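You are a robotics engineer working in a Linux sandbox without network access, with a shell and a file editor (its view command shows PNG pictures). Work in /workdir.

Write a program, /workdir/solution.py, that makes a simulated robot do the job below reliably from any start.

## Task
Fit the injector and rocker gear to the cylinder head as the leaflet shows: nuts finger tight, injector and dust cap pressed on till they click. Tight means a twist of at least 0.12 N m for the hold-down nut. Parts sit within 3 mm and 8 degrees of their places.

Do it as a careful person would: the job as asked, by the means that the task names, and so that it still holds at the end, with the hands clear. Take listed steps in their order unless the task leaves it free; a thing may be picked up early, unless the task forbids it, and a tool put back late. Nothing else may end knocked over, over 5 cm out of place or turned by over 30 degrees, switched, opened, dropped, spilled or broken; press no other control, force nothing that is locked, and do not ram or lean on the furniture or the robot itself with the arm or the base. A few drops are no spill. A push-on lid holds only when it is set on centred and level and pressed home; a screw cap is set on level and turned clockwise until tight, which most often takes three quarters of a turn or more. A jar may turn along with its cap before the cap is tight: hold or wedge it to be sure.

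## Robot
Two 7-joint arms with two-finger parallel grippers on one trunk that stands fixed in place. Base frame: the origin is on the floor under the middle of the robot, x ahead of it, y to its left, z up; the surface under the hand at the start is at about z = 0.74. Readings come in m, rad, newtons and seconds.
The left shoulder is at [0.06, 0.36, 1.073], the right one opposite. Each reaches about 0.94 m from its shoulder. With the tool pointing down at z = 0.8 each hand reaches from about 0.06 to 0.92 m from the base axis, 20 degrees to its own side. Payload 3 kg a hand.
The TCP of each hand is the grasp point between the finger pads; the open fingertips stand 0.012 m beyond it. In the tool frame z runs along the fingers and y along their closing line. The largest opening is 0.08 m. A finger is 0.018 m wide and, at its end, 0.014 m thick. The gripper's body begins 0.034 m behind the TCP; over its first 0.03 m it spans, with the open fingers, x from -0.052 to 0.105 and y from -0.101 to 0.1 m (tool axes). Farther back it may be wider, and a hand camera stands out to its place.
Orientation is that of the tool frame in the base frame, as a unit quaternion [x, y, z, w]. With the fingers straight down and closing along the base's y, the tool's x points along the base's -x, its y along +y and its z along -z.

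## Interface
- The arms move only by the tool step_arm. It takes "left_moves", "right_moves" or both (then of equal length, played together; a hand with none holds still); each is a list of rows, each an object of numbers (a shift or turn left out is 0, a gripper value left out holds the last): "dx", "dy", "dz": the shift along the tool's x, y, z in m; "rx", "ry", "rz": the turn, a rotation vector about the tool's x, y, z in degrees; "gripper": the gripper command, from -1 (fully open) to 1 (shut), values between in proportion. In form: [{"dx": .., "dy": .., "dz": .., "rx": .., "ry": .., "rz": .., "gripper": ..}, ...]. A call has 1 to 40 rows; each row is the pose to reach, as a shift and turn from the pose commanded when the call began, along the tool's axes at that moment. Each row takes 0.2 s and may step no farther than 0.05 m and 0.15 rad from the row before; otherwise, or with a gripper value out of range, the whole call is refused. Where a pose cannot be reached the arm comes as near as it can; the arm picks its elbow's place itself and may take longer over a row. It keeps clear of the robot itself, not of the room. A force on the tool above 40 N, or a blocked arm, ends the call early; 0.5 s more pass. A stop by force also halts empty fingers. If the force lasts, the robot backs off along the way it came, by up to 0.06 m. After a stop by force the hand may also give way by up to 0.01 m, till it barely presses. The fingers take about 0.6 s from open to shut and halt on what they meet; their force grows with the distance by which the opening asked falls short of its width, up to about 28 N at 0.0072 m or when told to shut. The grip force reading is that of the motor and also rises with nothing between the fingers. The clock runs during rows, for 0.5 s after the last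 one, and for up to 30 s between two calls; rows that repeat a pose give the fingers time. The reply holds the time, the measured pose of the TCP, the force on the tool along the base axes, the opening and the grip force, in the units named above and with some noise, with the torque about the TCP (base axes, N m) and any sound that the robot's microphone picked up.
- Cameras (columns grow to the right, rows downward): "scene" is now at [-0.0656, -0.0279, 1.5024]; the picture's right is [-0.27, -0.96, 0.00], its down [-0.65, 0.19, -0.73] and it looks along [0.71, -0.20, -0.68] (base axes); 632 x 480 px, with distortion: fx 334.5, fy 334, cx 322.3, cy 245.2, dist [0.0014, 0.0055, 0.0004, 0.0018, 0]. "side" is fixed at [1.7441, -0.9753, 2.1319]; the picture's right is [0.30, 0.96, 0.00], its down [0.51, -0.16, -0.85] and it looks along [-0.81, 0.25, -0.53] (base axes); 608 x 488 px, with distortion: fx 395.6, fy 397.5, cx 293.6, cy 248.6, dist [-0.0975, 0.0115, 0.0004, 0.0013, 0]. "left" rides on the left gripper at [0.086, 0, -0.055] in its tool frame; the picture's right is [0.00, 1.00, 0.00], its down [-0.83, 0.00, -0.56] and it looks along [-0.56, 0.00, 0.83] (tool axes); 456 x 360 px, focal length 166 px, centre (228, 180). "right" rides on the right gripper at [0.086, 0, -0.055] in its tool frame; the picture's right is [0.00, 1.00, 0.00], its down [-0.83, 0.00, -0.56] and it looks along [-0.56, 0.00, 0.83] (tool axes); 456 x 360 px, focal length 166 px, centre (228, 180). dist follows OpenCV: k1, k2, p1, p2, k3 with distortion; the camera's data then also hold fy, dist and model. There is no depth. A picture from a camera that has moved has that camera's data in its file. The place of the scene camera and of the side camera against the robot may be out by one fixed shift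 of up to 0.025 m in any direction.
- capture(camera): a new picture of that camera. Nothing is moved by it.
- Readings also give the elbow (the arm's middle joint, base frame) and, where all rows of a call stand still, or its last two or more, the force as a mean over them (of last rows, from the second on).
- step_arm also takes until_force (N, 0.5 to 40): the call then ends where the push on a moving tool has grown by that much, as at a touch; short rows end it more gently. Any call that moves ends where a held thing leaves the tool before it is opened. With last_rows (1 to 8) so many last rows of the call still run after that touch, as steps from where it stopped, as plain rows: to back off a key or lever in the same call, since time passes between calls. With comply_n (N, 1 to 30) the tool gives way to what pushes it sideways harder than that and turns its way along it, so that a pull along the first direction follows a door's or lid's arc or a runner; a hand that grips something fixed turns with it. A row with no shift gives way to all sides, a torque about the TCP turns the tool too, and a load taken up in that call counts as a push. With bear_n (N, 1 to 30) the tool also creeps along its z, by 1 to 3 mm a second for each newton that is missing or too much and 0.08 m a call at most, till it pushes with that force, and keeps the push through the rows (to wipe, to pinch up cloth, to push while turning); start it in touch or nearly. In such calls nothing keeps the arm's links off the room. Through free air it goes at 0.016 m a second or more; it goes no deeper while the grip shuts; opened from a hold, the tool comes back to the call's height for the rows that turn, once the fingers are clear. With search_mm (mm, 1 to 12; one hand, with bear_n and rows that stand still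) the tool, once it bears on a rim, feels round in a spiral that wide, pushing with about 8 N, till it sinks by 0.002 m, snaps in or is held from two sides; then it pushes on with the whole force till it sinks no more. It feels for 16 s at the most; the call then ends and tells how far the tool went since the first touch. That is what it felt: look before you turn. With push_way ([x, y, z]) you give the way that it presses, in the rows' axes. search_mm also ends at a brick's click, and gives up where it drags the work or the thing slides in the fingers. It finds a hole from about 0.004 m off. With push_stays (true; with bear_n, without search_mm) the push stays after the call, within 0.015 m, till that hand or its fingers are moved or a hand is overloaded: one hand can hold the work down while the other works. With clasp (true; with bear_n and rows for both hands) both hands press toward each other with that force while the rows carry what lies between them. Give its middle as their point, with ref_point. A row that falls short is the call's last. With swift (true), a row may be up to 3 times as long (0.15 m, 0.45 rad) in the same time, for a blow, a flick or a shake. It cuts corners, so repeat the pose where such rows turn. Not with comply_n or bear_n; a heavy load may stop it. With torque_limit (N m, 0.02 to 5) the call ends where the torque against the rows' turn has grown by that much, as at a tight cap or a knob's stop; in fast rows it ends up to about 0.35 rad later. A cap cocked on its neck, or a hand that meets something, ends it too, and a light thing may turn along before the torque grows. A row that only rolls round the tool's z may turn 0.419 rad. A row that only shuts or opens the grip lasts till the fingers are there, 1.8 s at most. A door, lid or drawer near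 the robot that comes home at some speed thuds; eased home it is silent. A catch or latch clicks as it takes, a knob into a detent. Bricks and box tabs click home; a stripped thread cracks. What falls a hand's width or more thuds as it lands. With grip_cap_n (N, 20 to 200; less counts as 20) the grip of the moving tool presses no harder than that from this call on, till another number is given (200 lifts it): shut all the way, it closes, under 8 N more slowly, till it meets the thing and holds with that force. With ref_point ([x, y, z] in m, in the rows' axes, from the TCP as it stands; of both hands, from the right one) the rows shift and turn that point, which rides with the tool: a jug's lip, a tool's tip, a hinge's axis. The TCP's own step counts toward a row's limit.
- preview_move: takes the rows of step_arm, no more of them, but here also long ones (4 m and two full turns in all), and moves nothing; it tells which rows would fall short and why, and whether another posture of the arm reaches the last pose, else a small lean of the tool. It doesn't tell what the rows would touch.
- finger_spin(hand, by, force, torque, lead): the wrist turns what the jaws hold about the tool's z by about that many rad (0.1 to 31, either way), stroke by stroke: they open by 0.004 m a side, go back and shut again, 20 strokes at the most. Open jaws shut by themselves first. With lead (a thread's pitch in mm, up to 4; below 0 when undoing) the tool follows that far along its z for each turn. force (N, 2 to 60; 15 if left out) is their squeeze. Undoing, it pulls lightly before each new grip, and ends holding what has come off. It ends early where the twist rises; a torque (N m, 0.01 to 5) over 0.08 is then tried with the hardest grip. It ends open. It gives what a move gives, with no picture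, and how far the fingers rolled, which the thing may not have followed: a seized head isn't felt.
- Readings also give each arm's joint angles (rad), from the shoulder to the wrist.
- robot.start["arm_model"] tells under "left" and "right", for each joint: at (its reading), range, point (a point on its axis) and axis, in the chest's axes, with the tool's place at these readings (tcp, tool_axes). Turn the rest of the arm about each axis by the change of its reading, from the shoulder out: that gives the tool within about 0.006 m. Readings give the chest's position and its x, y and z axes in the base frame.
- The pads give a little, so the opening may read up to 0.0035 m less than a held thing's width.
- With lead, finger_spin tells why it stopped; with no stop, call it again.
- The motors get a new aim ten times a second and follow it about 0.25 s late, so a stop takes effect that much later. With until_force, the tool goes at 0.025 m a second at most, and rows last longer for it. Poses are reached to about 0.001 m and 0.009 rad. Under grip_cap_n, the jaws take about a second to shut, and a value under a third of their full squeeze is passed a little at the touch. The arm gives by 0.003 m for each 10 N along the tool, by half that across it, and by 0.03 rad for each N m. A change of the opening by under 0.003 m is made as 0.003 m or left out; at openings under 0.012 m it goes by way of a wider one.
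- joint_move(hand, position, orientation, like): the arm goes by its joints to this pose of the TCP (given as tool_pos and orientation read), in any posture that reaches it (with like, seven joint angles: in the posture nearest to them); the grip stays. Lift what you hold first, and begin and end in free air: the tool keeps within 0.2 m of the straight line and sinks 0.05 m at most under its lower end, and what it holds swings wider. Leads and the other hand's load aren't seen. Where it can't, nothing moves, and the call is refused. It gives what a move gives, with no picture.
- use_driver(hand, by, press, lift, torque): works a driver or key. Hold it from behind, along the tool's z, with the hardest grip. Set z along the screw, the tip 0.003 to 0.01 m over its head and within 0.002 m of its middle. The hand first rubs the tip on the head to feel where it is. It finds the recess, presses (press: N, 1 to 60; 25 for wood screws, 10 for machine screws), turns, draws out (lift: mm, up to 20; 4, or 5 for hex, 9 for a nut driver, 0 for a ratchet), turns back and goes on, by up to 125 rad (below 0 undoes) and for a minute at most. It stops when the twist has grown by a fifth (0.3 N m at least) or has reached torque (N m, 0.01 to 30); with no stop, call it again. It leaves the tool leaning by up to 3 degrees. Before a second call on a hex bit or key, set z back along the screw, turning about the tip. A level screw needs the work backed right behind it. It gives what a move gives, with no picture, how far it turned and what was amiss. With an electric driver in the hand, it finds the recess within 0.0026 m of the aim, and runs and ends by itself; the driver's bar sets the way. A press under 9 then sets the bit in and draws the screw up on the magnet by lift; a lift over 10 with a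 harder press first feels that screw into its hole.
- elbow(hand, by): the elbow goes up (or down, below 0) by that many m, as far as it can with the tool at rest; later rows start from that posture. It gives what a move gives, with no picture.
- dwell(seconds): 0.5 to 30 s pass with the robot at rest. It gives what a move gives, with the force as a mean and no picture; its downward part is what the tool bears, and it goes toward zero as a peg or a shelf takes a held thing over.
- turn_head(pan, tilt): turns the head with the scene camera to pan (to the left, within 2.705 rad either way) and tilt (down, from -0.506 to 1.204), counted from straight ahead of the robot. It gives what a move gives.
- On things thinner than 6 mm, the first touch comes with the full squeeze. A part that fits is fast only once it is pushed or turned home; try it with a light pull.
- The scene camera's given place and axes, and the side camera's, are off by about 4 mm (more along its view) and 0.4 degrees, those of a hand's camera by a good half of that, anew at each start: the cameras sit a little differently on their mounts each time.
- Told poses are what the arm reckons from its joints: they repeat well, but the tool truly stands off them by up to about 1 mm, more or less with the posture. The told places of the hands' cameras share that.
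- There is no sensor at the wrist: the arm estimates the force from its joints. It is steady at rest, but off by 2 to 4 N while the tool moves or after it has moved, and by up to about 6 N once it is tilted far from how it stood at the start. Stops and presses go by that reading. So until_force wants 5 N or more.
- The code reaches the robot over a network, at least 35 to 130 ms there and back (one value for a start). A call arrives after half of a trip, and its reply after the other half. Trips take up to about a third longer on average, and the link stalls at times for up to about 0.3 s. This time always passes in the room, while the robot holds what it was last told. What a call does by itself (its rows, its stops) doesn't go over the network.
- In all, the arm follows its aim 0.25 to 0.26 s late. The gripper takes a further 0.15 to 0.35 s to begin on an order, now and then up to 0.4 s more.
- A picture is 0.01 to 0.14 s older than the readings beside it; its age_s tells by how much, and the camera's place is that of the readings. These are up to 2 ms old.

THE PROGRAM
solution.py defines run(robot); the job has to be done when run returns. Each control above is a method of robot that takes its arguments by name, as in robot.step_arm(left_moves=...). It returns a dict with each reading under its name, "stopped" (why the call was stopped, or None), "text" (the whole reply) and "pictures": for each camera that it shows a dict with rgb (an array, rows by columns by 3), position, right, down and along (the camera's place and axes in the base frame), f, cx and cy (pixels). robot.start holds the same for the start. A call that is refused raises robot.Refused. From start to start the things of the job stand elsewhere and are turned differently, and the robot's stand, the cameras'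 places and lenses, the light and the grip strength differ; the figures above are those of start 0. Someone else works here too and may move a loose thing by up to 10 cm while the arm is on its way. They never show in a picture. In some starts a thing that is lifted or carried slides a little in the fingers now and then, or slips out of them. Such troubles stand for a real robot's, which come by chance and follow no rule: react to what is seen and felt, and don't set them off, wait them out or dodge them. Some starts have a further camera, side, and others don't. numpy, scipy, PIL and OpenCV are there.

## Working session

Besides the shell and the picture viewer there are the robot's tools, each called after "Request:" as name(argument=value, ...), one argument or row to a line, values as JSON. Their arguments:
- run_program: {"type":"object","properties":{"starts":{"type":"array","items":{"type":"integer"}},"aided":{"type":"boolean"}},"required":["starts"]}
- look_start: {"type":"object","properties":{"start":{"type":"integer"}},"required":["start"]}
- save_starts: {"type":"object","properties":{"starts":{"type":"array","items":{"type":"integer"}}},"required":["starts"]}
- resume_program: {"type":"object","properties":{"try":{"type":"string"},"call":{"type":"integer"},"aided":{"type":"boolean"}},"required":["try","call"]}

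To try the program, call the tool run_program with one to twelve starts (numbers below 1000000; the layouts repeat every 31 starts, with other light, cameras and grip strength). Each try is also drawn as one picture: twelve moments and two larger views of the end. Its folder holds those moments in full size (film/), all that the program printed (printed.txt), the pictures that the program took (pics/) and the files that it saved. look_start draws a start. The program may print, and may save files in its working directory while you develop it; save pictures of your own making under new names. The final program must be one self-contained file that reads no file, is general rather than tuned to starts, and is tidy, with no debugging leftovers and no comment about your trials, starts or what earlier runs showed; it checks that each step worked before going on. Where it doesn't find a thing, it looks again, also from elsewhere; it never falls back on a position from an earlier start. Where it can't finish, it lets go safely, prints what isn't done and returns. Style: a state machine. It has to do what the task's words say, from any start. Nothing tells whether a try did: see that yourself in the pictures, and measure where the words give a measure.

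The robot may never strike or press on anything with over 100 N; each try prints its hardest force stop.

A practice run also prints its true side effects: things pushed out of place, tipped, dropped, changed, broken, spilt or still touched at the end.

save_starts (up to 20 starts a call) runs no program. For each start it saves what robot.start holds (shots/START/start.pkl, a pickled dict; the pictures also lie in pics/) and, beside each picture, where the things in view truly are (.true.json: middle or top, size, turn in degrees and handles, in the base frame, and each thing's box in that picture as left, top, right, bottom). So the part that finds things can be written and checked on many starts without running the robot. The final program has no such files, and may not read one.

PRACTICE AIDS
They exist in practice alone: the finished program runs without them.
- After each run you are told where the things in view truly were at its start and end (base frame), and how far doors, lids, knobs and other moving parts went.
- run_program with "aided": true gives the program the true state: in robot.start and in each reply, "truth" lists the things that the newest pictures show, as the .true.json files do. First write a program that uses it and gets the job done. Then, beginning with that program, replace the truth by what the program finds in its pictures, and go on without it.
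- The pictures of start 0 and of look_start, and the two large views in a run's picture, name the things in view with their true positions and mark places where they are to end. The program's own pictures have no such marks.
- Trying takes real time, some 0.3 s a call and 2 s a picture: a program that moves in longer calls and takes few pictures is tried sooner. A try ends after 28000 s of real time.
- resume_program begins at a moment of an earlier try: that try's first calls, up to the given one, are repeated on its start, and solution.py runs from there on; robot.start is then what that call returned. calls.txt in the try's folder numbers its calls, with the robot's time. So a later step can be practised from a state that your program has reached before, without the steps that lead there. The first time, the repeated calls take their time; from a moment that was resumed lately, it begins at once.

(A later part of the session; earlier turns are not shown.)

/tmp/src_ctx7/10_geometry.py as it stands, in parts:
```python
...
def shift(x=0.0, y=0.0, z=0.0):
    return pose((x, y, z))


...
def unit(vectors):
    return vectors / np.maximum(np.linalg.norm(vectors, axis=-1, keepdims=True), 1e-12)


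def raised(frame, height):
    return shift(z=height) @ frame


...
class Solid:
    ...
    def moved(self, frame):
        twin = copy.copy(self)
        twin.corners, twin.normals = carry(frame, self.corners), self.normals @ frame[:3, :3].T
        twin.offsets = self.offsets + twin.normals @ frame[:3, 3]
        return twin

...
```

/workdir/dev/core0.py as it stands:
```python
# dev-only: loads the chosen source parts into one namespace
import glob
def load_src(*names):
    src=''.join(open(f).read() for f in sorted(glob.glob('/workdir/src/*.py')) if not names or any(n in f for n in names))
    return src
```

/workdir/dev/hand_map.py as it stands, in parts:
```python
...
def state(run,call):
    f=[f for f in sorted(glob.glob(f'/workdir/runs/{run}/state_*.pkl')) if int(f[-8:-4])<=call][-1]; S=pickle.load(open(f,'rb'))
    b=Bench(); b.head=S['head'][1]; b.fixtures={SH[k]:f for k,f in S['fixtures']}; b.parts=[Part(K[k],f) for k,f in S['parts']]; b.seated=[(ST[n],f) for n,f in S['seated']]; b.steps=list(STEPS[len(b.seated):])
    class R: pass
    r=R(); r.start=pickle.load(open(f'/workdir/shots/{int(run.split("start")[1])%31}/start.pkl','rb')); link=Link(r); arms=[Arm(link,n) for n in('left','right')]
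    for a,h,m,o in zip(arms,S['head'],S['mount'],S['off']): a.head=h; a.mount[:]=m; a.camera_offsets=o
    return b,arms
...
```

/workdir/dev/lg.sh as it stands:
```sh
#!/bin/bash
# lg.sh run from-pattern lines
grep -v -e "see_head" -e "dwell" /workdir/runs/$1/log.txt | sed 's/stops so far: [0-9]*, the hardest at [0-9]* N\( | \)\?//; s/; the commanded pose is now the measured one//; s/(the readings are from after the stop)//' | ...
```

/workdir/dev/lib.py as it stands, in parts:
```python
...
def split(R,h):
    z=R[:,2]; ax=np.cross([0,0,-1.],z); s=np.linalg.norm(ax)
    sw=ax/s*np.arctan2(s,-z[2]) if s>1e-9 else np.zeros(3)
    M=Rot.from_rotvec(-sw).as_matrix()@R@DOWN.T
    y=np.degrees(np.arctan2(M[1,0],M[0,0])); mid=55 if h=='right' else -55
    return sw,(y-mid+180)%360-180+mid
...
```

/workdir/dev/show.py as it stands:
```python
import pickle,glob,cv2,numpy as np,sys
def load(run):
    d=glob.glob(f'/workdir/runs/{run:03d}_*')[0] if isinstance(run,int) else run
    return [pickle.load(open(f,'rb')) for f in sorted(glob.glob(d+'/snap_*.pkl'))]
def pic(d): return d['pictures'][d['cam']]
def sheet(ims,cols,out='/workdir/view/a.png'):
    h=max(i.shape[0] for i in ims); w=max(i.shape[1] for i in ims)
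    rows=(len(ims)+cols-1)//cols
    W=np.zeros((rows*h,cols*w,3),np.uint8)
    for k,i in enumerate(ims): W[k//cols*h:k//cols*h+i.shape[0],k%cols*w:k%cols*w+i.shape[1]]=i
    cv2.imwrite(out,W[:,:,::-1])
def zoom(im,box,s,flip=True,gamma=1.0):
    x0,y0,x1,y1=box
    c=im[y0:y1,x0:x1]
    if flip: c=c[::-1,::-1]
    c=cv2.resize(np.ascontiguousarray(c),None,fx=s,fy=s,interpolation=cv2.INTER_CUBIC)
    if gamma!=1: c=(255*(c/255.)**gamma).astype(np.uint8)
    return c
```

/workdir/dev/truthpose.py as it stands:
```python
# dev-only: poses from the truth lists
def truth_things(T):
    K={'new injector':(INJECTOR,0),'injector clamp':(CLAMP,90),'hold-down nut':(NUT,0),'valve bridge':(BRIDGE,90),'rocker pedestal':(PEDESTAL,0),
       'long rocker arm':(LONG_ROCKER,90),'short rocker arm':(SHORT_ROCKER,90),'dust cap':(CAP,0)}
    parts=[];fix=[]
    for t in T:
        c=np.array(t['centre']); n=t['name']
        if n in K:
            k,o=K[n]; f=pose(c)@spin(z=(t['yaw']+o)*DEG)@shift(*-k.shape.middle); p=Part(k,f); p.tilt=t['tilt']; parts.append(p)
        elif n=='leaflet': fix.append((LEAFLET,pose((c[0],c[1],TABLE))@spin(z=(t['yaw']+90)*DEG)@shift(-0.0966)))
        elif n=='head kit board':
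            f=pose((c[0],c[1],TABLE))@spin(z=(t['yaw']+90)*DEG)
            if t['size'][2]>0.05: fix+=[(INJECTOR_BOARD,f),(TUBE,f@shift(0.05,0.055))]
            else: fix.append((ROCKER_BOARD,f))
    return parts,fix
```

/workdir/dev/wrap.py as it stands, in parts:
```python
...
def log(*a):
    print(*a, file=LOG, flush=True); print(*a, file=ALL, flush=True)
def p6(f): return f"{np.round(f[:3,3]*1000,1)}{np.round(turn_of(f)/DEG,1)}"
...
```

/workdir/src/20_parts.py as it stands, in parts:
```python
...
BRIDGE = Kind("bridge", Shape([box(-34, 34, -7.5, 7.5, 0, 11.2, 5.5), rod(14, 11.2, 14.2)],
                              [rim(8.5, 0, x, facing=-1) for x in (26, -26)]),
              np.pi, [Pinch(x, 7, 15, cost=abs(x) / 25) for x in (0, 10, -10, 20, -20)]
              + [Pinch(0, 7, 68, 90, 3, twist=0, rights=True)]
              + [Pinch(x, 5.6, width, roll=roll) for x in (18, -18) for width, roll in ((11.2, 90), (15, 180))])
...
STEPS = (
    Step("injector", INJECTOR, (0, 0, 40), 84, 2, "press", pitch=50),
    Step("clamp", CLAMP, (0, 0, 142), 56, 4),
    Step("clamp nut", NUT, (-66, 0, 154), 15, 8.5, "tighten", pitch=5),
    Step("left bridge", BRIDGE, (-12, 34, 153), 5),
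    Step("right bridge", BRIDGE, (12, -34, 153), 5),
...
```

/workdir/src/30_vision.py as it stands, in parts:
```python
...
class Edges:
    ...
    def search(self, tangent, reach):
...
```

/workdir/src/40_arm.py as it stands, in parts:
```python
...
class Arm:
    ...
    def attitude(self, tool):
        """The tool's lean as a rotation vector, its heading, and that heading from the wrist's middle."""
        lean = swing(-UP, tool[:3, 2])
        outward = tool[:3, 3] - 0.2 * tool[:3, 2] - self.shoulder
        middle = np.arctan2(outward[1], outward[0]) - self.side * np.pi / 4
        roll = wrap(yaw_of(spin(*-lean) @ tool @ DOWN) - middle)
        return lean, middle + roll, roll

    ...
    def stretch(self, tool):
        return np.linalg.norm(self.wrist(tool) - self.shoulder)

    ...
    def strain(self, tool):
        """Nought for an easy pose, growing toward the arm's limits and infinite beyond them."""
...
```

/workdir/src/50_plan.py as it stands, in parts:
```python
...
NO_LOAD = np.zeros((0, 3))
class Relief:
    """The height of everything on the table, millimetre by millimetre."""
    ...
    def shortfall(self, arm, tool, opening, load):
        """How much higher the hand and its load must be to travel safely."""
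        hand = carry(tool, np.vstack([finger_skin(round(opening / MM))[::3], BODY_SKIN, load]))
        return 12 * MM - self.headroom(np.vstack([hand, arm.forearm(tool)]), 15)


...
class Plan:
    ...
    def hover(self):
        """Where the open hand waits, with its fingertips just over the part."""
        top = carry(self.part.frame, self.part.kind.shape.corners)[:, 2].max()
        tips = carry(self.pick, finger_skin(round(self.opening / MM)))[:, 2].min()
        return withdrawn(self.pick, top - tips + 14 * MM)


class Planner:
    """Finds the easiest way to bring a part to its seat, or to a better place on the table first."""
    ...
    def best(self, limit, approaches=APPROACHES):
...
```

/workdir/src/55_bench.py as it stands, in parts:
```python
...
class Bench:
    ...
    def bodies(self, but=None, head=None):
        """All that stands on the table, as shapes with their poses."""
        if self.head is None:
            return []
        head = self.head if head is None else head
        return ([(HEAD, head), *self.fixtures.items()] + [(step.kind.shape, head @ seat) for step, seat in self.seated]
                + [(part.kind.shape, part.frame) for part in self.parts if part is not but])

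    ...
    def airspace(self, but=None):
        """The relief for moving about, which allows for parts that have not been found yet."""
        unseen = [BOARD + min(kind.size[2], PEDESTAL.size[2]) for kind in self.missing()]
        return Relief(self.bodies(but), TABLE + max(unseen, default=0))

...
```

```bash
cd /workdir && dev/lg.sh 024_start161 "== push_out" 70 190 | grep -v see_held | head -50
```

```text
== push_out [injector] #155 t=329 cpu=148 mb=322 pic 45
  recognise dust cap v[45] sup 0.73 moved [-0.  -0.1 -0. ][-0.   0.   0.2] at [842.9 -77.  740. ] lean 0 err [ 0.9 -1.  -0.8] true tilt 0 yaw 164.0
  #163 t=363 step_a l n=6 {'until_force': 9} pos=[831.7 -14.5 861.1] F=[-0.5, -2.7, -4.2] w=19.7 g=24.9  
  #164 t=366 step_a l n=9 {'until_force': 9} pos=[791.7 -23.7 860.9] F=[-0.5, -2.4, -5.0] w=19.7 g=25.4  
  recognise dust cap v[46] sup 0.69 moved [-0.   0.1 -0. ][-0.   0.   0.4] at [817.4 -91.9 740. ] lean 0 err [ 0.4 -0.9 -0.8] true tilt 0 yaw 168.0
== push_out [injector] #167 t=369 cpu=178 mb=322 pic 47
  recognise nut v[47] sup 0.57 moved [ 0.1 -0.2  0. ][0. 0. 1.] at [793.3 -76.7 740. ] lean 0 err [ 0.3 -0.7 -0.7] true tilt 0 yaw -1.0
  #176 t=393 step_a l n=6 {'until_force': 9} pos=[770.6 -61.4 870.9] F=[0.2, -2.4, -3.0] w=19.7 g=24.3  
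  #177 t=395 step_a l n=9 {'until_force': 9} pos=[769.8 -20.4 870.4] F=[1.5, -3.1, -4.9] w=19.7 g=25.5  
  recognise nut v[48] sup 0.57 moved [-0.3  0.   0. ][ 0.  -0.  -1.2] at [801.9 -52.9 740. ] lean 0 err [-0.1  0.1 -0.7] true tilt 0 yaw -15.0
  recognise nut v[49] sup 0.73 moved [-0.  0.  0.][ 0.   0.  -0.4] at [801.8 -52.8 740. ] lean 0 err [-0.2  0.2 -0.7] true tilt 0 yaw -15.0
  #188 t=410 step_a l n=6 {'until_force': 9} pos=[799.4 -26.6 870.8] F=[-0.3, -2.9, -3.2] w=19.7 g=25.1  
  #189 t=412 step_a l n=9 {'until_force': 9} pos=[765.   -4.4 870.7] F=[-0.3, -2.9, -4.3] w=19.7 g=24.4  
  recognise nut v[50] sup 0.68 moved [-0.1 -0.1  0. ][ 0.   0.  -1.2] at [777.1 -40.3 740. ] lean 0 err [ 0.1 -0.3 -0.7] true tilt 0 yaw -24.0
  recognise nut v[51] sup 0.63 moved [ 0.1 -0.1  0. ][ 0. -0.  1.] at [777.2 -39.8 740. ] lean 0 err [ 0.2  0.2 -0.7] true tilt 0 yaw -24.0
  #200 t=425 step_a l n=6 {'until_force': 9} pos=[772.3 -44.3 876.1] F=[0.7, -1.4, -3.9] w=19.7 g=25.4  
  #201 t=428 step_a l n=9 {'until_force': 9} pos=[761.4  -4.1 875.6] F=[-1.6, -2.2, -4.1] w=19.7 g=24.8  
  recognise nut v[52] sup 0.59 moved [0.  0.1 0. ][ 0.  -0.   0.6] at [773.5 -11.9 740. ] lean 0 err [ 0.5  0.1 -0.7] true tilt 0 yaw -26.0
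  recognise nut v[53] sup 0.63 moved [ 0.1 -0.1  0. ][ 0.  -0.   1.6] at [773.4 -11.5 740. ] lean 0 err [ 0.4  0.5 -0.7] true tilt 0 yaw -26.0
  #210 t=438 step_a l n=6 {'until_force': 9} pos=[766.  -22.4 876. ] F=[-1.0, -0.7, -5.0] w=19.7 g=25.2  
  #211 t=440 step_a l n=9 {'until_force': 9} pos=[745.3  12.8 876.2] F=[-0.1, -2.2, -3.2] w=19.7 g=25.3  
  recognise nut v[54] sup 0.65 moved [ 0.2 -0.   0. ][-0.  -0.  -2.1] at [767.1  13.4 740. ] lean 0 err [ 1.1  0.4 -0.7] true tilt 0 yaw -30.0
  recognise nut v[55] sup 0.64 moved [-0.1 -0.   0. ][ 0.  -0.   1.6] at [766.8  12.9 740. ] lean 0 err [ 0.8 -0.1 -0.7] true tilt 0 yaw -30.0
== align [injector] #217 t=447 cpu=190 mb=322 pic 56
== insert [injector] #228 t=458 cpu=191 mb=322 pic 58 held [  0.9   0.  133.1][ -0.4 179.9   0. ]
  #229 t=462 step_a l n=18 {'until_force': 9} pos=[ 639.8 -110.9  915.2] F=[0.2, -0.8, 1.0] w=19.7 g=25.1 h=2.5 
== press [injector] #229 t=462 cpu=191 mb=322 pic 58
  #230 t=466 step_a l n=15 {'bear_n': 30} pos=[ 639.8 -112.6  905.5] F=[-7.2, 3.7, 24.0] w=19.9 g=25.2 h=-7.2 heard: snap
== release [injector] #230 t=466 cpu=191 mb=322 pic 58
  #231 t=468 step_a l n=1  pos=[ 639.8 -112.5  905.5] F=[0.8, -1.5, -0.6] w=25.8 g=0.1  
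== check [injector] #233 t=471 cpu=191 mb=322 pic 58
  check injector v[58] sup 0.52 moved [-0.   0.2  0.5][ 0.1 -0.5  0.7] at [ 640.  -110.1  780.1] lean 1 err [-0.1  0.7  0.1] true tilt 0 yaw -120.0
== choose [clamp] #235 t=472 cpu=191 mb=322 pic 59
== inspect [clamp] #235 t=472 cpu=193 mb=322 pic 59 plan left cost 1.4 pitch 4 x -35 depth 3.2 open 29 seat True lean 4
  follow d=1.0 clamp v[59, 60] sup 0.72 moved [2.  0.1 0.3][-0. -0. -0.] at [595.9 118.9 748.1] lean 0 err [ 0.3  0.2 -0.2] true tilt 0 yaw 3.0
== pick [clamp] #241 t=480 cpu=193 mb=322 pic 61
  #245 t=484 step_a l n=5 {'until_force': 12} pos=[597.8  83.  763.6] F=[0.5, -2.7, -1.1] w=29.0 g=0.0  
  #246 t=486 step_a l n=1  pos=[597.7  83.1 763.7] F=[0.2, -3.6, -0.9] w=16.8 g=25.0  
== align [clamp] #249 t=488 cpu=193 mb=322 pic 62
== insert [clamp] #260 t=500 cpu=194 mb=322 pic 64 held [34.9  0.1 17.9][-179.6   -0.3   -6.4]
  #261 t=503 step_a l n=12 {'until_force': 9} pos=[ 603.7 -110.6  901. ] F=[0.4, -2.1, -3.2] w=16.8 g=25.3 h=4.1 
== release [clamp] #261 t=503 cpu=194 mb=322 pic 64
  #262 t=504 step_a l n=1  pos=[ 603.8 -110.6  901.3] F=[0.7, -1.5, -0.7] w=22.7 g=0.0  
== check [clamp] #263 t=505 cpu=194 mb=322 pic 64
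  check clamp v[64] sup 0.53 moved [-0.  -0.   0.7][0.1 0.1 0.3] at [ 639.6 -110.3  882.3] lean 0 err [-0.1 -0.5 -0. ] true tilt 0 yaw -90.0
== choose [clamp nut] #265 t=506 cpu=194 mb=322 pic 65
== inspect [clamp nut] #265 t=506 cpu=195 mb=322 pic 65 plan left cost 0.7 pitch 0 x 0 depth 3.2 open 27 seat True lean 0
  follow d=0.3 nut v[65, 66] sup 0.59 moved [ 0. -0.  0.][ 0.  -0.  -0.1] at [500.2 173.2 740. ] lean 0 err [-0.8  0.2 -0.7] true tilt 0 yaw -73.0
== pick [clamp nut] #272 t=518 cpu=196 mb=322 pic 67
  #276 t=522 step_a l n=5 {'until_force': 12} pos=[500.3 173.4 755.9] F=[0.5, -2.0, -0.9] w=26.7 g=0.1  
```

```bash
cd /workdir && dev/lg.sh 024_start166 "== inspect \[pedestal" 75 200 | grep -v -e "^  #.*dwell" | head -64; n=$(grep -n -m1 "held thing left" runs/024_start166/all.txt | cut -d: -f1); sed -n "$((n-5)),$((n+1))p" runs/024_start166/all.txt | cut -c1-260
```

```text
== inspect [pedestal] #398 t=799 cpu=145 mb=224 pic 102 plan right cost 1.2 pitch -4 x 0 depth 3.2 open 45 seat True lean 4
  follow d=1.2 pedestal v[102, 103] sup 0.59 moved [ 0.  -0.   0.8][-0. -0. -0.] at [ 540.1 -144.3  740.8] lean 0 err [ 0.1 -0.3  1.2] true tilt 0 yaw -87.0
== pick [pedestal] #404 t=808 cpu=145 mb=224 pic 104
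  #408 t=812 step_a r n=6 {'until_force': 12} pos=[ 540.2 -144.7  783.6] F=[-0.6, -3.2, 0.0] w=44.6 g=0.1  
  #409 t=814 step_a r n=1  pos=[ 540.2 -144.7  783.7] F=[-0.1, -3.0, -0.3] w=33.0 g=38.7  
  see_held pedestal v[104] sup 0.42  change [-0.1  0.1 -0.4][ 0.   0.2 -0.1] err [-0.3 -0.9  0.8] true tilt 0 yaw -87.0
== align [pedestal] #412 t=816 cpu=146 mb=224 pic 105
  #413 t=818 step_a r n=13  pos=[615.7 -65.5 971.5] F=[-0.4, -3.3, -1.3] w=14.6 g=0.1  stopped in row 7 (right hand): the held thing left the tool
  EXC Setback('the right arm did not get there (stopped in row 7 (right hand): the held thing left the tool)')
== recover [pedestal] #413 t=818 cpu=146 mb=224 pic 105
  #414 t=819 step_a r n=1  pos=[615.9 -65.4 970.8] F=[-0.2, -2.4, -1.1] w=41.3 g=0.1  
== find_again [pedestal] #415 t=820 cpu=146 mb=224 pic 105
  recognise nothing at [615.5 -65.  770.1]
== survey [pedestal] #421 t=828 cpu=150 mb=224 pic 107
== find_parts [pedestal] #454 t=878 cpu=151 mb=224 pic 117
  recognise nothing at [ 652.5 -132.5  761.4]
  recognise nothing at [ 680.  -120.   769.4]
  recognise pedestal v[121, 122] sup 0.34 moved [1.3 0.9 2.5][-0.4 -7.4 -0.2] at [1039.1  588.2  742.7] lean 7 err [352.4 709.4  -4. ] true tilt 97 yaw -67.0
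  recognise pedestal v[123, 124] sup 0.31 moved [ 0.3 -0.2  0.3][-0.1  1.2 -2.3] at [1029.2  566.   739.8] lean 4 err [346.8 686.9  -6.9] true tilt 97 yaw -67.0
  recognise nothing at [ 725.  -117.5  761.4]
== choose [pedestal] #489 t=951 cpu=169 mb=224 pic 127
  EXC Setback('no pedestal can be gripped where it lies')
== recover [pedestal] #489 t=951 cpu=193 mb=224 pic 127
== choose [pedestal] #489 t=951 cpu=193 mb=224 pic 127
== survey [pedestal] #489 t=951 cpu=193 mb=224 pic 127
== find_parts [pedestal] #522 t=1024 cpu=194 mb=224 pic 137
  recognise nothing at [ 677.5 -115.   769.4]
  recognise nothing at [ 650.  -127.5  761.4]
  recognise pedestal v[141, 142] sup 0.33 moved [-0.1 -1.3  0.7][-0.   0.  -0.2] at [300.1 628.8 740.8] lean 0 err [-383.9  749.8   -5.8] true tilt 97 yaw -67.0
  recognise pedestal v[143, 144] sup 0.34 moved [ 0.1  0.3 -0.2][ 0.   0.  -0.5] at [301.2 629.3 739.8] lean 0 err [-382.8  750.3   -6.7] true tilt 97 yaw -67.0
  recognise nothing at [715.  -95.  761.4]
== choose [pedestal] #556 t=1086 cpu=211 mb=224 pic 147
== inspect [pedestal] #556 t=1086 cpu=212 mb=224 pic 147 plan left cost 0.5 pitch 0 x 0 depth 3.2 open 45 seat True lean 0
  follow d=1.2 pedestal v[147, 148] sup 0.27 moved [-1.2  0.3  0.1][ 0. -0.  0.] at [300.1 629.6 740. ] lean 0 err [-383.9  750.6   -6.6] true tilt 97 yaw -67.0
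  EXC Setback('the pedestal does not lie as it did')
== find_again [pedestal] #563 t=1102 cpu=212 mb=224 pic 149
  recognise pedestal v[149, 150] sup 0.34 moved [ 0.1  0.2 -1. ][ 0. -0. -0.] at [305.1 629.5 739.1] lean 0 err [-378.9  750.5   -7.4] true tilt 97 yaw -67.0
== choose [pedestal] #569 t=1109 cpu=214 mb=224 pic 151
== inspect [pedestal] #569 t=1109 cpu=215 mb=224 pic 151 plan left cost 1.8 pitch 0 x 10 depth 3.2 open 45 seat True lean 0
  follow d=0.1 pedestal v[151, 152] sup 0.26 moved [ 0.1 -0.1  0.1][ 0.  -0.  -0.1] at [305.2 629.4 739.2] lean 0 err [-378.8  750.4   -7.3] true tilt 97 yaw -67.0
  EXC Setback('the pedestal does not lie as it did')
== find_again [pedestal] #575 t=1119 cpu=215 mb=224 pic 153
  recognise pedestal v[153, 154] sup 0.36 moved [0.3 2.6 1.5][8.  0.7 0.3] at [305.2 635.1 741.7] lean 8 err [-378.6  753.1   -5.1] true tilt 97 yaw -67.0
== choose [pedestal] #581 t=1126 cpu=217 mb=224 pic 155
== inspect [pedestal] #581 t=1126 cpu=218 mb=224 pic 155 plan left cost 1.8 pitch 0 x 0 depth 3.2 open 51 seat True lean 8
  follow d=5.2 pedestal v[155, 156] sup 0.30 moved [-0.5 -0.7 -0. ][-0.   0.  -0.1] at [305.2 630.1 740.1] lean 0 err [-378.8  751.1   -6.4] true tilt 97 yaw -67.0
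  EXC Setback('the pedestal does not lie as it did')
== find_again [pedestal] #587 t=1136 cpu=219 mb=224 pic 157
  recognise pedestal v[157, 158] sup 0.37 moved [0.1 1.8 2.2][7.1 0.6 0.3] at [305.3 635.1 742.4] lean 7 err [-378.5  753.4   -4.4] true tilt 97 yaw -67.0
== choose [pedestal] #593 t=1143 cpu=220 mb=224 pic 159
== inspect [pedestal] #593 t=1143 cpu=222 mb=224 pic 159 plan left cost 1.8 pitch 0 x 0 depth 3.2 open 51 seat True lean 7
  follow d=1.6 pedestal v[159, 160] sup 0.15 moved [ 0.6  0.2 -1.5][1.7 2.1 0.5] at [305.1 635.9 740.9] lean 9 err [-377.9  753.6   -5.9] true tilt 97 yaw -67.0
  EXC Setback('the pedestal does not lie as it did')
== find_again [pedestal] #599 t=1152 cpu=222 mb=224 pic 161
  recognise pedestal v[161, 162] sup 0.32 moved [ 0.2 -0.  -0.2][ 0.   0.1 -0.4] at [305.7 630.2 739.9] lean 0 err [-378.3  751.2   -6.7] true tilt 97 yaw -67.0
== survey [pedestal] #605 t=1160 cpu=224 mb=224 pic 163
== find_parts [pedestal] #638 t=1205 cpu=224 mb=224 pic 173
  recognise nothing at [ 650.  -130.   761.4]
  recognise nothing at [ 680.  -122.5  761.4]
  recognise pedestal v[177, 178] sup 0.29 moved [-0.3  2.1 -0.8][ 2.3  1.8 -0.1] at [237.6 224.5 739.3] lean 3 err [-445.7  344.6   -7.3] true tilt 97 yaw -67.0
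  recognise nothing at [238.3 223.6 760.7]
  #667 t=1258 step_a r n=1  pos=[ 717.6 -336.2  858.9] F=[-0.6, -3.5, -0.2] w=80.0 g=0.0  
  recognise nothing at [ 700.  -367.5  761.4]
  EXC Setback('no pedestal was found')
  #408 t=812 step_a r n=6 {'until_force': 12} pos=[ 540.2 -144.7  783.6] F=[-0.6, -3.2, 0.0] w=44.6 g=0.1  
  #409 t=814 step_a r n=1  pos=[ 540.2 -144.7  783.7] F=[-0.1, -3.0, -0.3] w=33.0 g=38.7  
    #410 t=814.6 r n=3 last=[-2.1, -0.0, -29.9, 0.0, -0.0, -0.0, 0] pos=[ 540.  -144.7  814.1] F=[-2.0, -2.7, -4.8] w=33.0 q=[0.415, 0.394, 0.005, 2.309, 0.147, 0.422, -1.335]
  see_held pedestal v[104] sup 0.42  change [-0.1  0.1 -0.4][ 0.   0.2 -0.1] err [-0.3 -0.9  0.8] true tilt 0 yaw -87.0
== align [pedestal] #412 t=816 cpu=146 mb=224 pic 105
  #413 t=818 step_a r n=13  pos=[615.7 -65.5 971.5] F=[-0.4, -3.3, -1.3] w=14.6 g=0.1  stopped in row 7 (right hand): the held thing left the tool; the commanded pose is now the measured one
  EXC Setback('the right arm did not get there (stopped in row 7 (right hand): the held thing left the tool; the commanded pose is now the measured one)')
```

View /workdir/runs/024_start166/film.png

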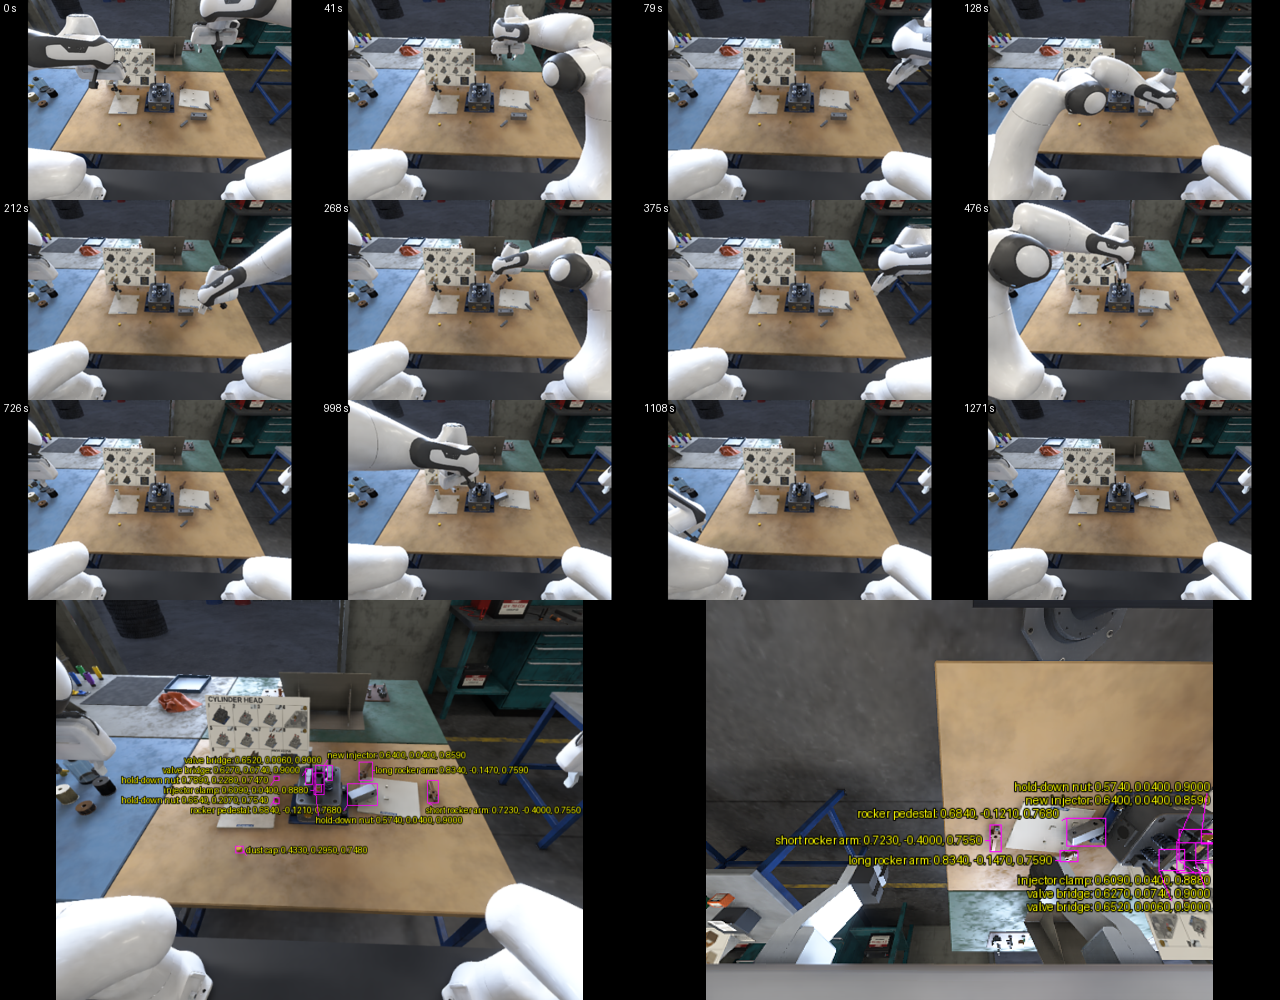

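```bash
cd /workdir && python3 - <<'E'
import glob,re
tot=0
for d in sorted(glob.glob('runs/01[0-9]*')+glob.glob('runs/02*')):
    try: L=open(d+'/log.txt').read().split('\n')
    except: continue
    npick=sum(l.startswith('== pick') for l in L); tot+=npick
    st='';k=0
    for i,l in enumerate(L):
        if l.startswith('== '): st=l.split('#')[0][3:]
        if l.startswith('== pick'): k+=1
        if 'held thing left' in l and l.startswith('  #'):
            m=re.search(r'n=(\d+).*pos=\[([^\]]*)\].*in row (\d+)',l)
            nxt=next((x for x in L[i:] if x.startswith(('  recognise','  follow')) and 'err' in x and 'true tilt' in x),'')
            print(d[5:],f'pick{k}/{npick}',st,'row',m.group(3),'/',m.group(1),'z',m.group(2).split()[-1],'|',re.sub(r'v\[.*?\]|moved.*?at ','',nxt)[11:120])
print(tot)
E
```

```text
014_start7 pick6/6 align [pedestal]  row 9 / 18 z 1017.8 |  pedestal  sup 0.59 [ 884.5 -199.1  782.2] lean 179 err [ 0.8 -0.8 -0.3] true tilt 180 yaw -66.0
022_start107 pick9/11 align [short rocker]  row 4 / 20 z 827.6 |  short rocker  sup 0.60 [ 512.7 -392.1  767.8] lean 177 err [-0.3 -1.4 -1. ] true tilt 177 yaw 2.0
022_start110 pick2/18 pick [clamp]  row 3 / 3 z 791.2 |  clamp  sup 0.55 [568.6  21.6 744.1] lean 15 err [-1.2 -0.2 -0.9] true tilt 16 yaw -12.0
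022_start111 pick4/16 align [left bridge]  row 4 / 13 z 875.4 |  bridge  sup 0.55 [ 722.5 -316.   739.7] lean 0 err [-0.5 -0.  -0.2] true tilt 0 yaw 52.0
022_start111 pick6/16 align [right bridge]  row 4 / 20 z 818.8 |  bridge  sup 0.59 [ 858.4 -346.4  747.7] lean 0 err [-0.6 -0.4 -0.2] true tilt 0 yaw -151.0
022_start94 pick2/13 pick [clamp]  row 3 / 3 z 785.8 |  clamp  sup 0.71 [457.6  63.5 740.3] lean 0 err [-0.1  0.4  0. ] true tilt 0 yaw 32.0
022_start94 pick11/13 set_down [right rocker nut]  row 14 / 16 z 820.9 |  nut  sup 0.61 [521.9   0.9 739.8] lean 0 err [-0.1 -0.1 -0.9] true tilt 0 yaw 99.0
022_start95 pick10/16 set_down [left rocker nut]  row 11 / 15 z 824. |  nut  sup 0.54 [558.8  50.6 750.4] lean 102 err [-0.2 -0.1  0.1] true tilt 103 yaw -49.0
024_start166 pick6/6 align [pedestal]  row 7 / 13 z 971.5 |  pedestal  sup 0.34 [1039.1  588.2  742.7] lean 7 err [352.4 709.4  -4. ] true tilt 97 yaw -67.0
024_start169 pick10/18 align [short rocker]  row 4 / 20 z 870.4 |  short rocker  sup 0.35 [ 526.8 -388.9  772.6] lean 176 err [-4.6  1.   5. ] true tilt 177 yaw -7.0
024_start182 pick4/26 align [left bridge]  row 5 / 10 z 936.4 |  bridge  sup 0.34 [546.9 -51.9 747.8] lean 90 err [-15.7  21.7   0.7] true tilt 90 yaw -139.0
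024_start182 pick10/26 pick [right bridge]  row 3 / 3 z 789.8 |  bridge  sup 0.58 [452.9  -6.8 754.3] lean 179 err [-0.2 -0.6  0.2] true tilt 180 yaw 126.0
024_start182 pick18/26 pick [long rocker]  row 3 / 3 z 790.4 |  long rocker  sup 0.56 [ 445.2 -114.6  741.1] lean 5 err [-0.2 -0.4 -0.1] true tilt 5 yaw -13.0
024_start182 pick22/26 align [left rocker nut]  row 8 / 14 z 896.5 |  nut  sup 0.64 [650.9 309.8 748.6] lean 0 err [-0.1  0.8  0.9] true tilt 0 yaw -29.0
463
```

```bash
cd /workdir && cat dev/data.py | head -30; cat dev/t_rec.py; ls runs/024_start181 | grep state | tail -3; grep clarity runs/024*/log.txt
```

```text
import sys,time,glob,os; sys.path.insert(0,'/workdir/dev')
from core0 import load_src
exec(load_src()); exec(open('/workdir/dev/truthpose.py').read())
from show import *
np.set_printoptions(precision=2,suppress=True,linewidth=190)
def p6(f): return f"{np.round(f[:3,3]*1000,1)}{np.round(turn_of(f)/DEG,1)}"
class Data:
    def __init__(s,d):
        s.dir=d; s.start=int(d.split('start')[-1]); s.snaps=load(d); t=pickle.load(open(d+'/truth.pkl','rb'))
        s.T=t['T']; s.head=dict(zip(('left','right'),t['head'])); s.mount=dict(zip(('left','right'),t['mount'])); s.off=dict(zip(('left','right'),t['off']))
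        s.parts,s.fix=truth_things(s.T)
    def views(s,tag,hand=None):
        out=[]
        for k,d in enumerate(s.snaps):
            if d['tag'] in ([tag] if isinstance(tag,str) else tag) and hand in (None,d['cam']):
                v=View(pic(d),d[d['cam']+'_width'],s.mount[d['cam']],0.65); v.tool[:3,3]-=s.off[d['cam']]; v.number=k; v.hand=d['cam']; v.truth=d.get('truth'); out.append(v)
        return out
def datasets(*starts):
    L=sorted((os.path.dirname(f) for f in glob.glob('/workdir/runs/*/truth.pkl')),key=lambda d:int(d.split('start')[-1]))
    for d in L:
        if not starts or int(d.split('start')[-1]) in starts: yield Data(d)
def overlay(view,items,size=300,pad=12,box=None,gamma=0.75,others=()):
    E=[Edges(view,sh,f,2,others) for sh,f in items]; E=[e for e in E if e.count]
    if box is None:
        at=np.vstack([e.at for e in E]) if E else np.array([[0,0],[456,360.]])
        lo=np.maximum(at.min(0)-pad,0).astype(int); hi=np.minimum(at.max(0)+pad,[456,360]).astype(int)
    else: lo,hi=np.array(box[:2]),np.array(box[2:])
    s=size/max(hi-lo)
    im=cv2.resize(view.rgb[lo[1]:hi[1],lo[0]:hi[0]],None,fx=s,fy=s,interpolation=cv2.INTER_CUBIC)
    im=(255*(np.clip(im,0,255)/255)**gamma).astype(np.uint8)
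# usage: t_rec.py SHARE runprefix... : replays the logged recognitions (all doubtful ones, a share of the good ones)
exec(open('/workdir/dev/hand_map.py').read())
import re,random
random.seed(1); share=float(sys.argv[1])
TN={'injector':'new injector','clamp':'injector clamp','nut':'hold-down nut','bridge':'valve bridge','pedestal':'rocker pedestal','long rocker':'long rocker arm','short rocker':'short rocker arm','dust cap':'dust cap'}
n=0;good=0;t0=time.time()
for f in sorted(sum((glob.glob(f'/workdir/runs/{p}*/log.txt') for p in sys.argv[2:]),[])):
    run=f.split('/')[-2]; call=0; F=pickle.load(open(f'/workdir/runs/{run}/fits.pkl','rb')); cnt=0
    for l in open(f):
        if l.startswith('=='): call=int(re.search(r'#(\d+)',l).group(1))
        m=re.search(r'clarity \[(.*)\]',l)
        if m: cl=[float(x) for x in re.findall(r'0\.\d+',m.group(1))]
        m=re.search(r'recognise ([a-z ]+) v\[(\d+), (\d+)\] sup ([\d.]+).*lean (\d+) err \[(.*)\] true tilt (\d+)',l)
        if not m: continue
        kind=K[m.group(1)]; nums=[int(m.group(2)),int(m.group(3))]; err=np.array([float(x) for x in m.group(6).split()]); e=np.linalg.norm(err)
        was=e<3 and (abs(int(m.group(5))-int(m.group(7)))<20 or kind is CLAMP)
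        if was and float(m.group(4))>0.4 and random.random()>share: continue
        if e>100:
            cnt+=1
            if cnt>4: continue
        frame=[x for x in F if x[1]==nums][0][2]; mid=carry(frame,kind.shape.middle)
        b,arms=state(run,call)
        for a,c in zip(arms,cl): a.clarity=c
        views=[view_of(run,k,arms) for k in nums]
        point=(mid-err*MM if e<70 else mid)+np.array([random.gauss(0,2*MM),random.gauss(0,2*MM),0])
        b.parts=[p for p in b.parts if np.linalg.norm(p.middle-point)>0.02 and (p.kind is not kind or np.linalg.norm(p.middle-point)>0.07)]
        k2,fit=Scene(views,point,nearby(b.bodies(),point,0.25)).recognise(lookalikes(kind))
        txt='nothing'; ok=e>70
        if k2:
            c=carry(fit.frame,k2.shape.middle); T=[t for t in views[-1].d['truth'] if t['name']==TN[k2.name]]
            t=min(T,key=lambda t:np.linalg.norm(c-t['centre'])) if T else dict(centre=c+1,tilt=0); e2=np.linalg.norm(c-t['centre'])/MM
            ok=e2<3 and (abs(lean_of(fit.frame)/DEG-t['tilt'])<20 or k2 is CLAMP); txt=f"{k2.name} cert {fit.certainty:.2f} err {e2:.1f} lean {lean_of(fit.frame)/DEG:.0f}/{t['tilt']}"
        n+=1; good+=ok
        if not ok or not was or (k2 and fit.certainty<0.6): print('ok ' if ok else 'BAD',run[2:].replace('_start','/'),nums[0],f"was {kind.name} {float(m.group(4))/views[0].clarity:.2f} e={e:.0f} ->",txt,flush=True)
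print(good,n,f'{(time.time()-t0)/n:.1f}s each')
state_0323.pkl
state_0325.pkl
state_0329.pkl
runs/024_start155/log.txt:  clarity [np.float64(0.62), np.float64(0.67)]
runs/024_start159/log.txt:  clarity [np.float64(0.64), np.float64(0.62)]
runs/024_start161/log.txt:  clarity [np.float64(0.69), np.float64(0.62)]
runs/024_start162/log.txt:  clarity [np.float64(0.69), np.float64(0.68)]
runs/024_start163/log.txt:  clarity [np.float64(0.7), np.float64(0.67)]
runs/024_start164/log.txt:  clarity [np.float64(0.61), np.float64(0.65)]
runs/024_start166/log.txt:  clarity [np.float64(0.71), np.float64(0.63)]
runs/024_start169/log.txt:  clarity [np.float64(0.61), np.float64(0.57)]
runs/024_start181/log.txt:  clarity [np.float64(0.54), np.float64(0.63)]
runs/024_start182/log.txt:  clarity [np.float64(0.68), np.float64(0.63)]
```

```bash
cd /workdir && cat dev/hand_map.py; cat > /tmp/t181.py <<'E'
exec(open('/workdir/dev/hand_map.py').read())
b,arms=state('024_start181',325)
b.steps=list(STEPS[4:])
part=[p for p in b.parts if p.kind is BRIDGE][0]
pl=Planner(arms,part,STEPS[4],Relief(b.bodies(part))).best(66)
arm=pl.arm; print(pl.cost,arm.name,p6(pl.pick),arm.stretch(pl.pick),arm.attitude(pl.pick),arm.strain(pl.pick),arm.strain(pl.hover))
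tool=pl.hover@shift(-0.05,0,-0.05); relief=b.airspace(); outward=unit((tool[:3,3]-arm.shoulder)*(1,1,0))
for d in np.arange(-0.4,0.2,0.04):
    free=shift(*d*outward)@tool; sf=relief.shortfall(arm,free,pl.opening,NO_LOAD); free=raised(free,max(sf,0))
    print(round(d,2),round(sf,3),free[:3,3],round(arm.stretch(free),3),round(arm.attitude(free)[2],2),arm.strain(free))
E
python3 /tmp/t181.py
```

```text
# usage: hand_map.py run snap : draws relief + hand skin from a snapshot
exec(open('/workdir/dev/data.py').read())
K={s.kind.name:s.kind for s in STEPS}; SH=dict(LEAFLET=LEAFLET,TUBE=TUBE,A=INJECTOR_BOARD,B=ROCKER_BOARD); ST={s.name:s for s in STEPS}
def state(run,call):
    f=[f for f in sorted(glob.glob(f'/workdir/runs/{run}/state_*.pkl')) if int(f[-8:-4])<=call][-1]; S=pickle.load(open(f,'rb'))
    b=Bench(); b.head=S['head'][1]; b.fixtures={SH[k]:f for k,f in S['fixtures']}; b.parts=[Part(K[k],f) for k,f in S['parts']]; b.seated=[(ST[n],f) for n,f in S['seated']]; b.steps=list(STEPS[len(b.seated):])
    class R: pass
    r=R(); r.start=pickle.load(open(f'/workdir/shots/{int(run.split("start")[1])%31}/start.pkl','rb')); link=Link(r); arms=[Arm(link,n) for n in('left','right')]
    for a,h,m,o in zip(arms,S['head'],S['mount'],S['off']): a.head=h; a.mount[:]=m; a.camera_offsets=o
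    return b,arms
def view_of(run,k,arms):
    d=pickle.load(open(f'/workdir/runs/{run}/snap_{k:03d}.pkl','rb')); a=arms[d['cam']=='right']
    v=View(pic(d),d[d["cam"]+"_width"],a.mount,a.clarity); v.tool[:3,3]-=np.median(a.camera_offsets,axis=0); v.number=k; v.d=d; return v
def topmap(b,pts,c,half=200,size=400):
    rel=Relief(b.bodies()); H=rel.grown[0]; c=rel.cells(np.array([c]))[0]
    im=H[c[0]-half:c[0]+half,c[1]-half:c[1]+half][::-1,::-1]; im=cv2.applyColorMap(np.clip(np.sqrt((im-TABLE+1e-6)/0.27)*255,0,255).astype(np.uint8),cv2.COLORMAP_TURBO)[:,:,::-1].copy()
    for q in rel.cells(pts): im[np.clip(half-1-(q[0]-c[0]),0,2*half-1),np.clip(half-1-(q[1]-c[1]),0,2*half-1)]=255
    return cv2.resize(im,(size,size),interpolation=cv2.INTER_AREA)
def fk(model,q,chest=np.array([0,0,1.0729])):
    T=np.eye(4); P=[];A=[]
    for a0,p,ax,qi in zip(model['at'],model['point'],model['axis'],q):
        p=np.array(p);ax=np.array(ax); P.append(carry(T,p)+chest); A.append(T[:3,:3]@ax)
        T=T@pose(p,ax*(qi-a0))@pose(-p)
    return np.array(P),np.array(A),shift(*chest)@T@pose(model['tcp'],np.array(model['tool_axes']).T)
22.571907476417497 right [ 907.1 -228.7  757.4][-163.4  -29.5  -51.5] 0.6959343285553514 (array([ 0.21, -0.57,  0.  ]), np.float64(3.4987220384770783), np.float64(2.5906987616616863)) 2.9112096820979962 2.7354299619344244
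-0.4 -0.019 [ 0.45 -0.31  0.8 ] 0.253 2.67 inf
-0.36 0.007 [ 0.49 -0.3   0.8 ] 0.283 2.66 inf
-0.32 -0.014 [ 0.52 -0.3   0.8 ] 0.321 2.65 inf
-0.28 -0.002 [ 0.56 -0.29  0.8 ] 0.356 2.64 inf
-0.24 -0.0 [ 0.6  -0.29  0.8 ] 0.393 2.63 inf
-0.2 -0.001 [ 0.64 -0.28  0.8 ] 0.43 2.63 inf
-0.16 0.014 [ 0.68 -0.27  0.81] 0.463 2.63 inf
-0.12 -0.014 [ 0.72 -0.27  0.8 ] 0.505 2.62 inf
-0.08 -0.021 [ 0.76 -0.26  0.8 ] 0.543 2.62 inf
-0.04 -0.028 [ 0.8  -0.26  0.8 ] 0.582 2.62 inf
-0.0 -0.028 [ 0.84 -0.25  0.8 ] 0.62 2.61 inf
0.04 -0.025 [ 0.88 -0.25  0.8 ] 0.659 2.61 inf
0.08 -0.014 [ 0.92 -0.24  0.8 ] 0.698 2.61 inf
0.12 -0.014 [ 0.96 -0.24  0.8 ] 0.737 2.61 inf
0.16 -0.028 [ 1.   -0.23  0.8 ] 0.776 2.61 inf
0.2 -0.028 [ 1.04 -0.23  0.8 ] 0.816 2.61 inf
```

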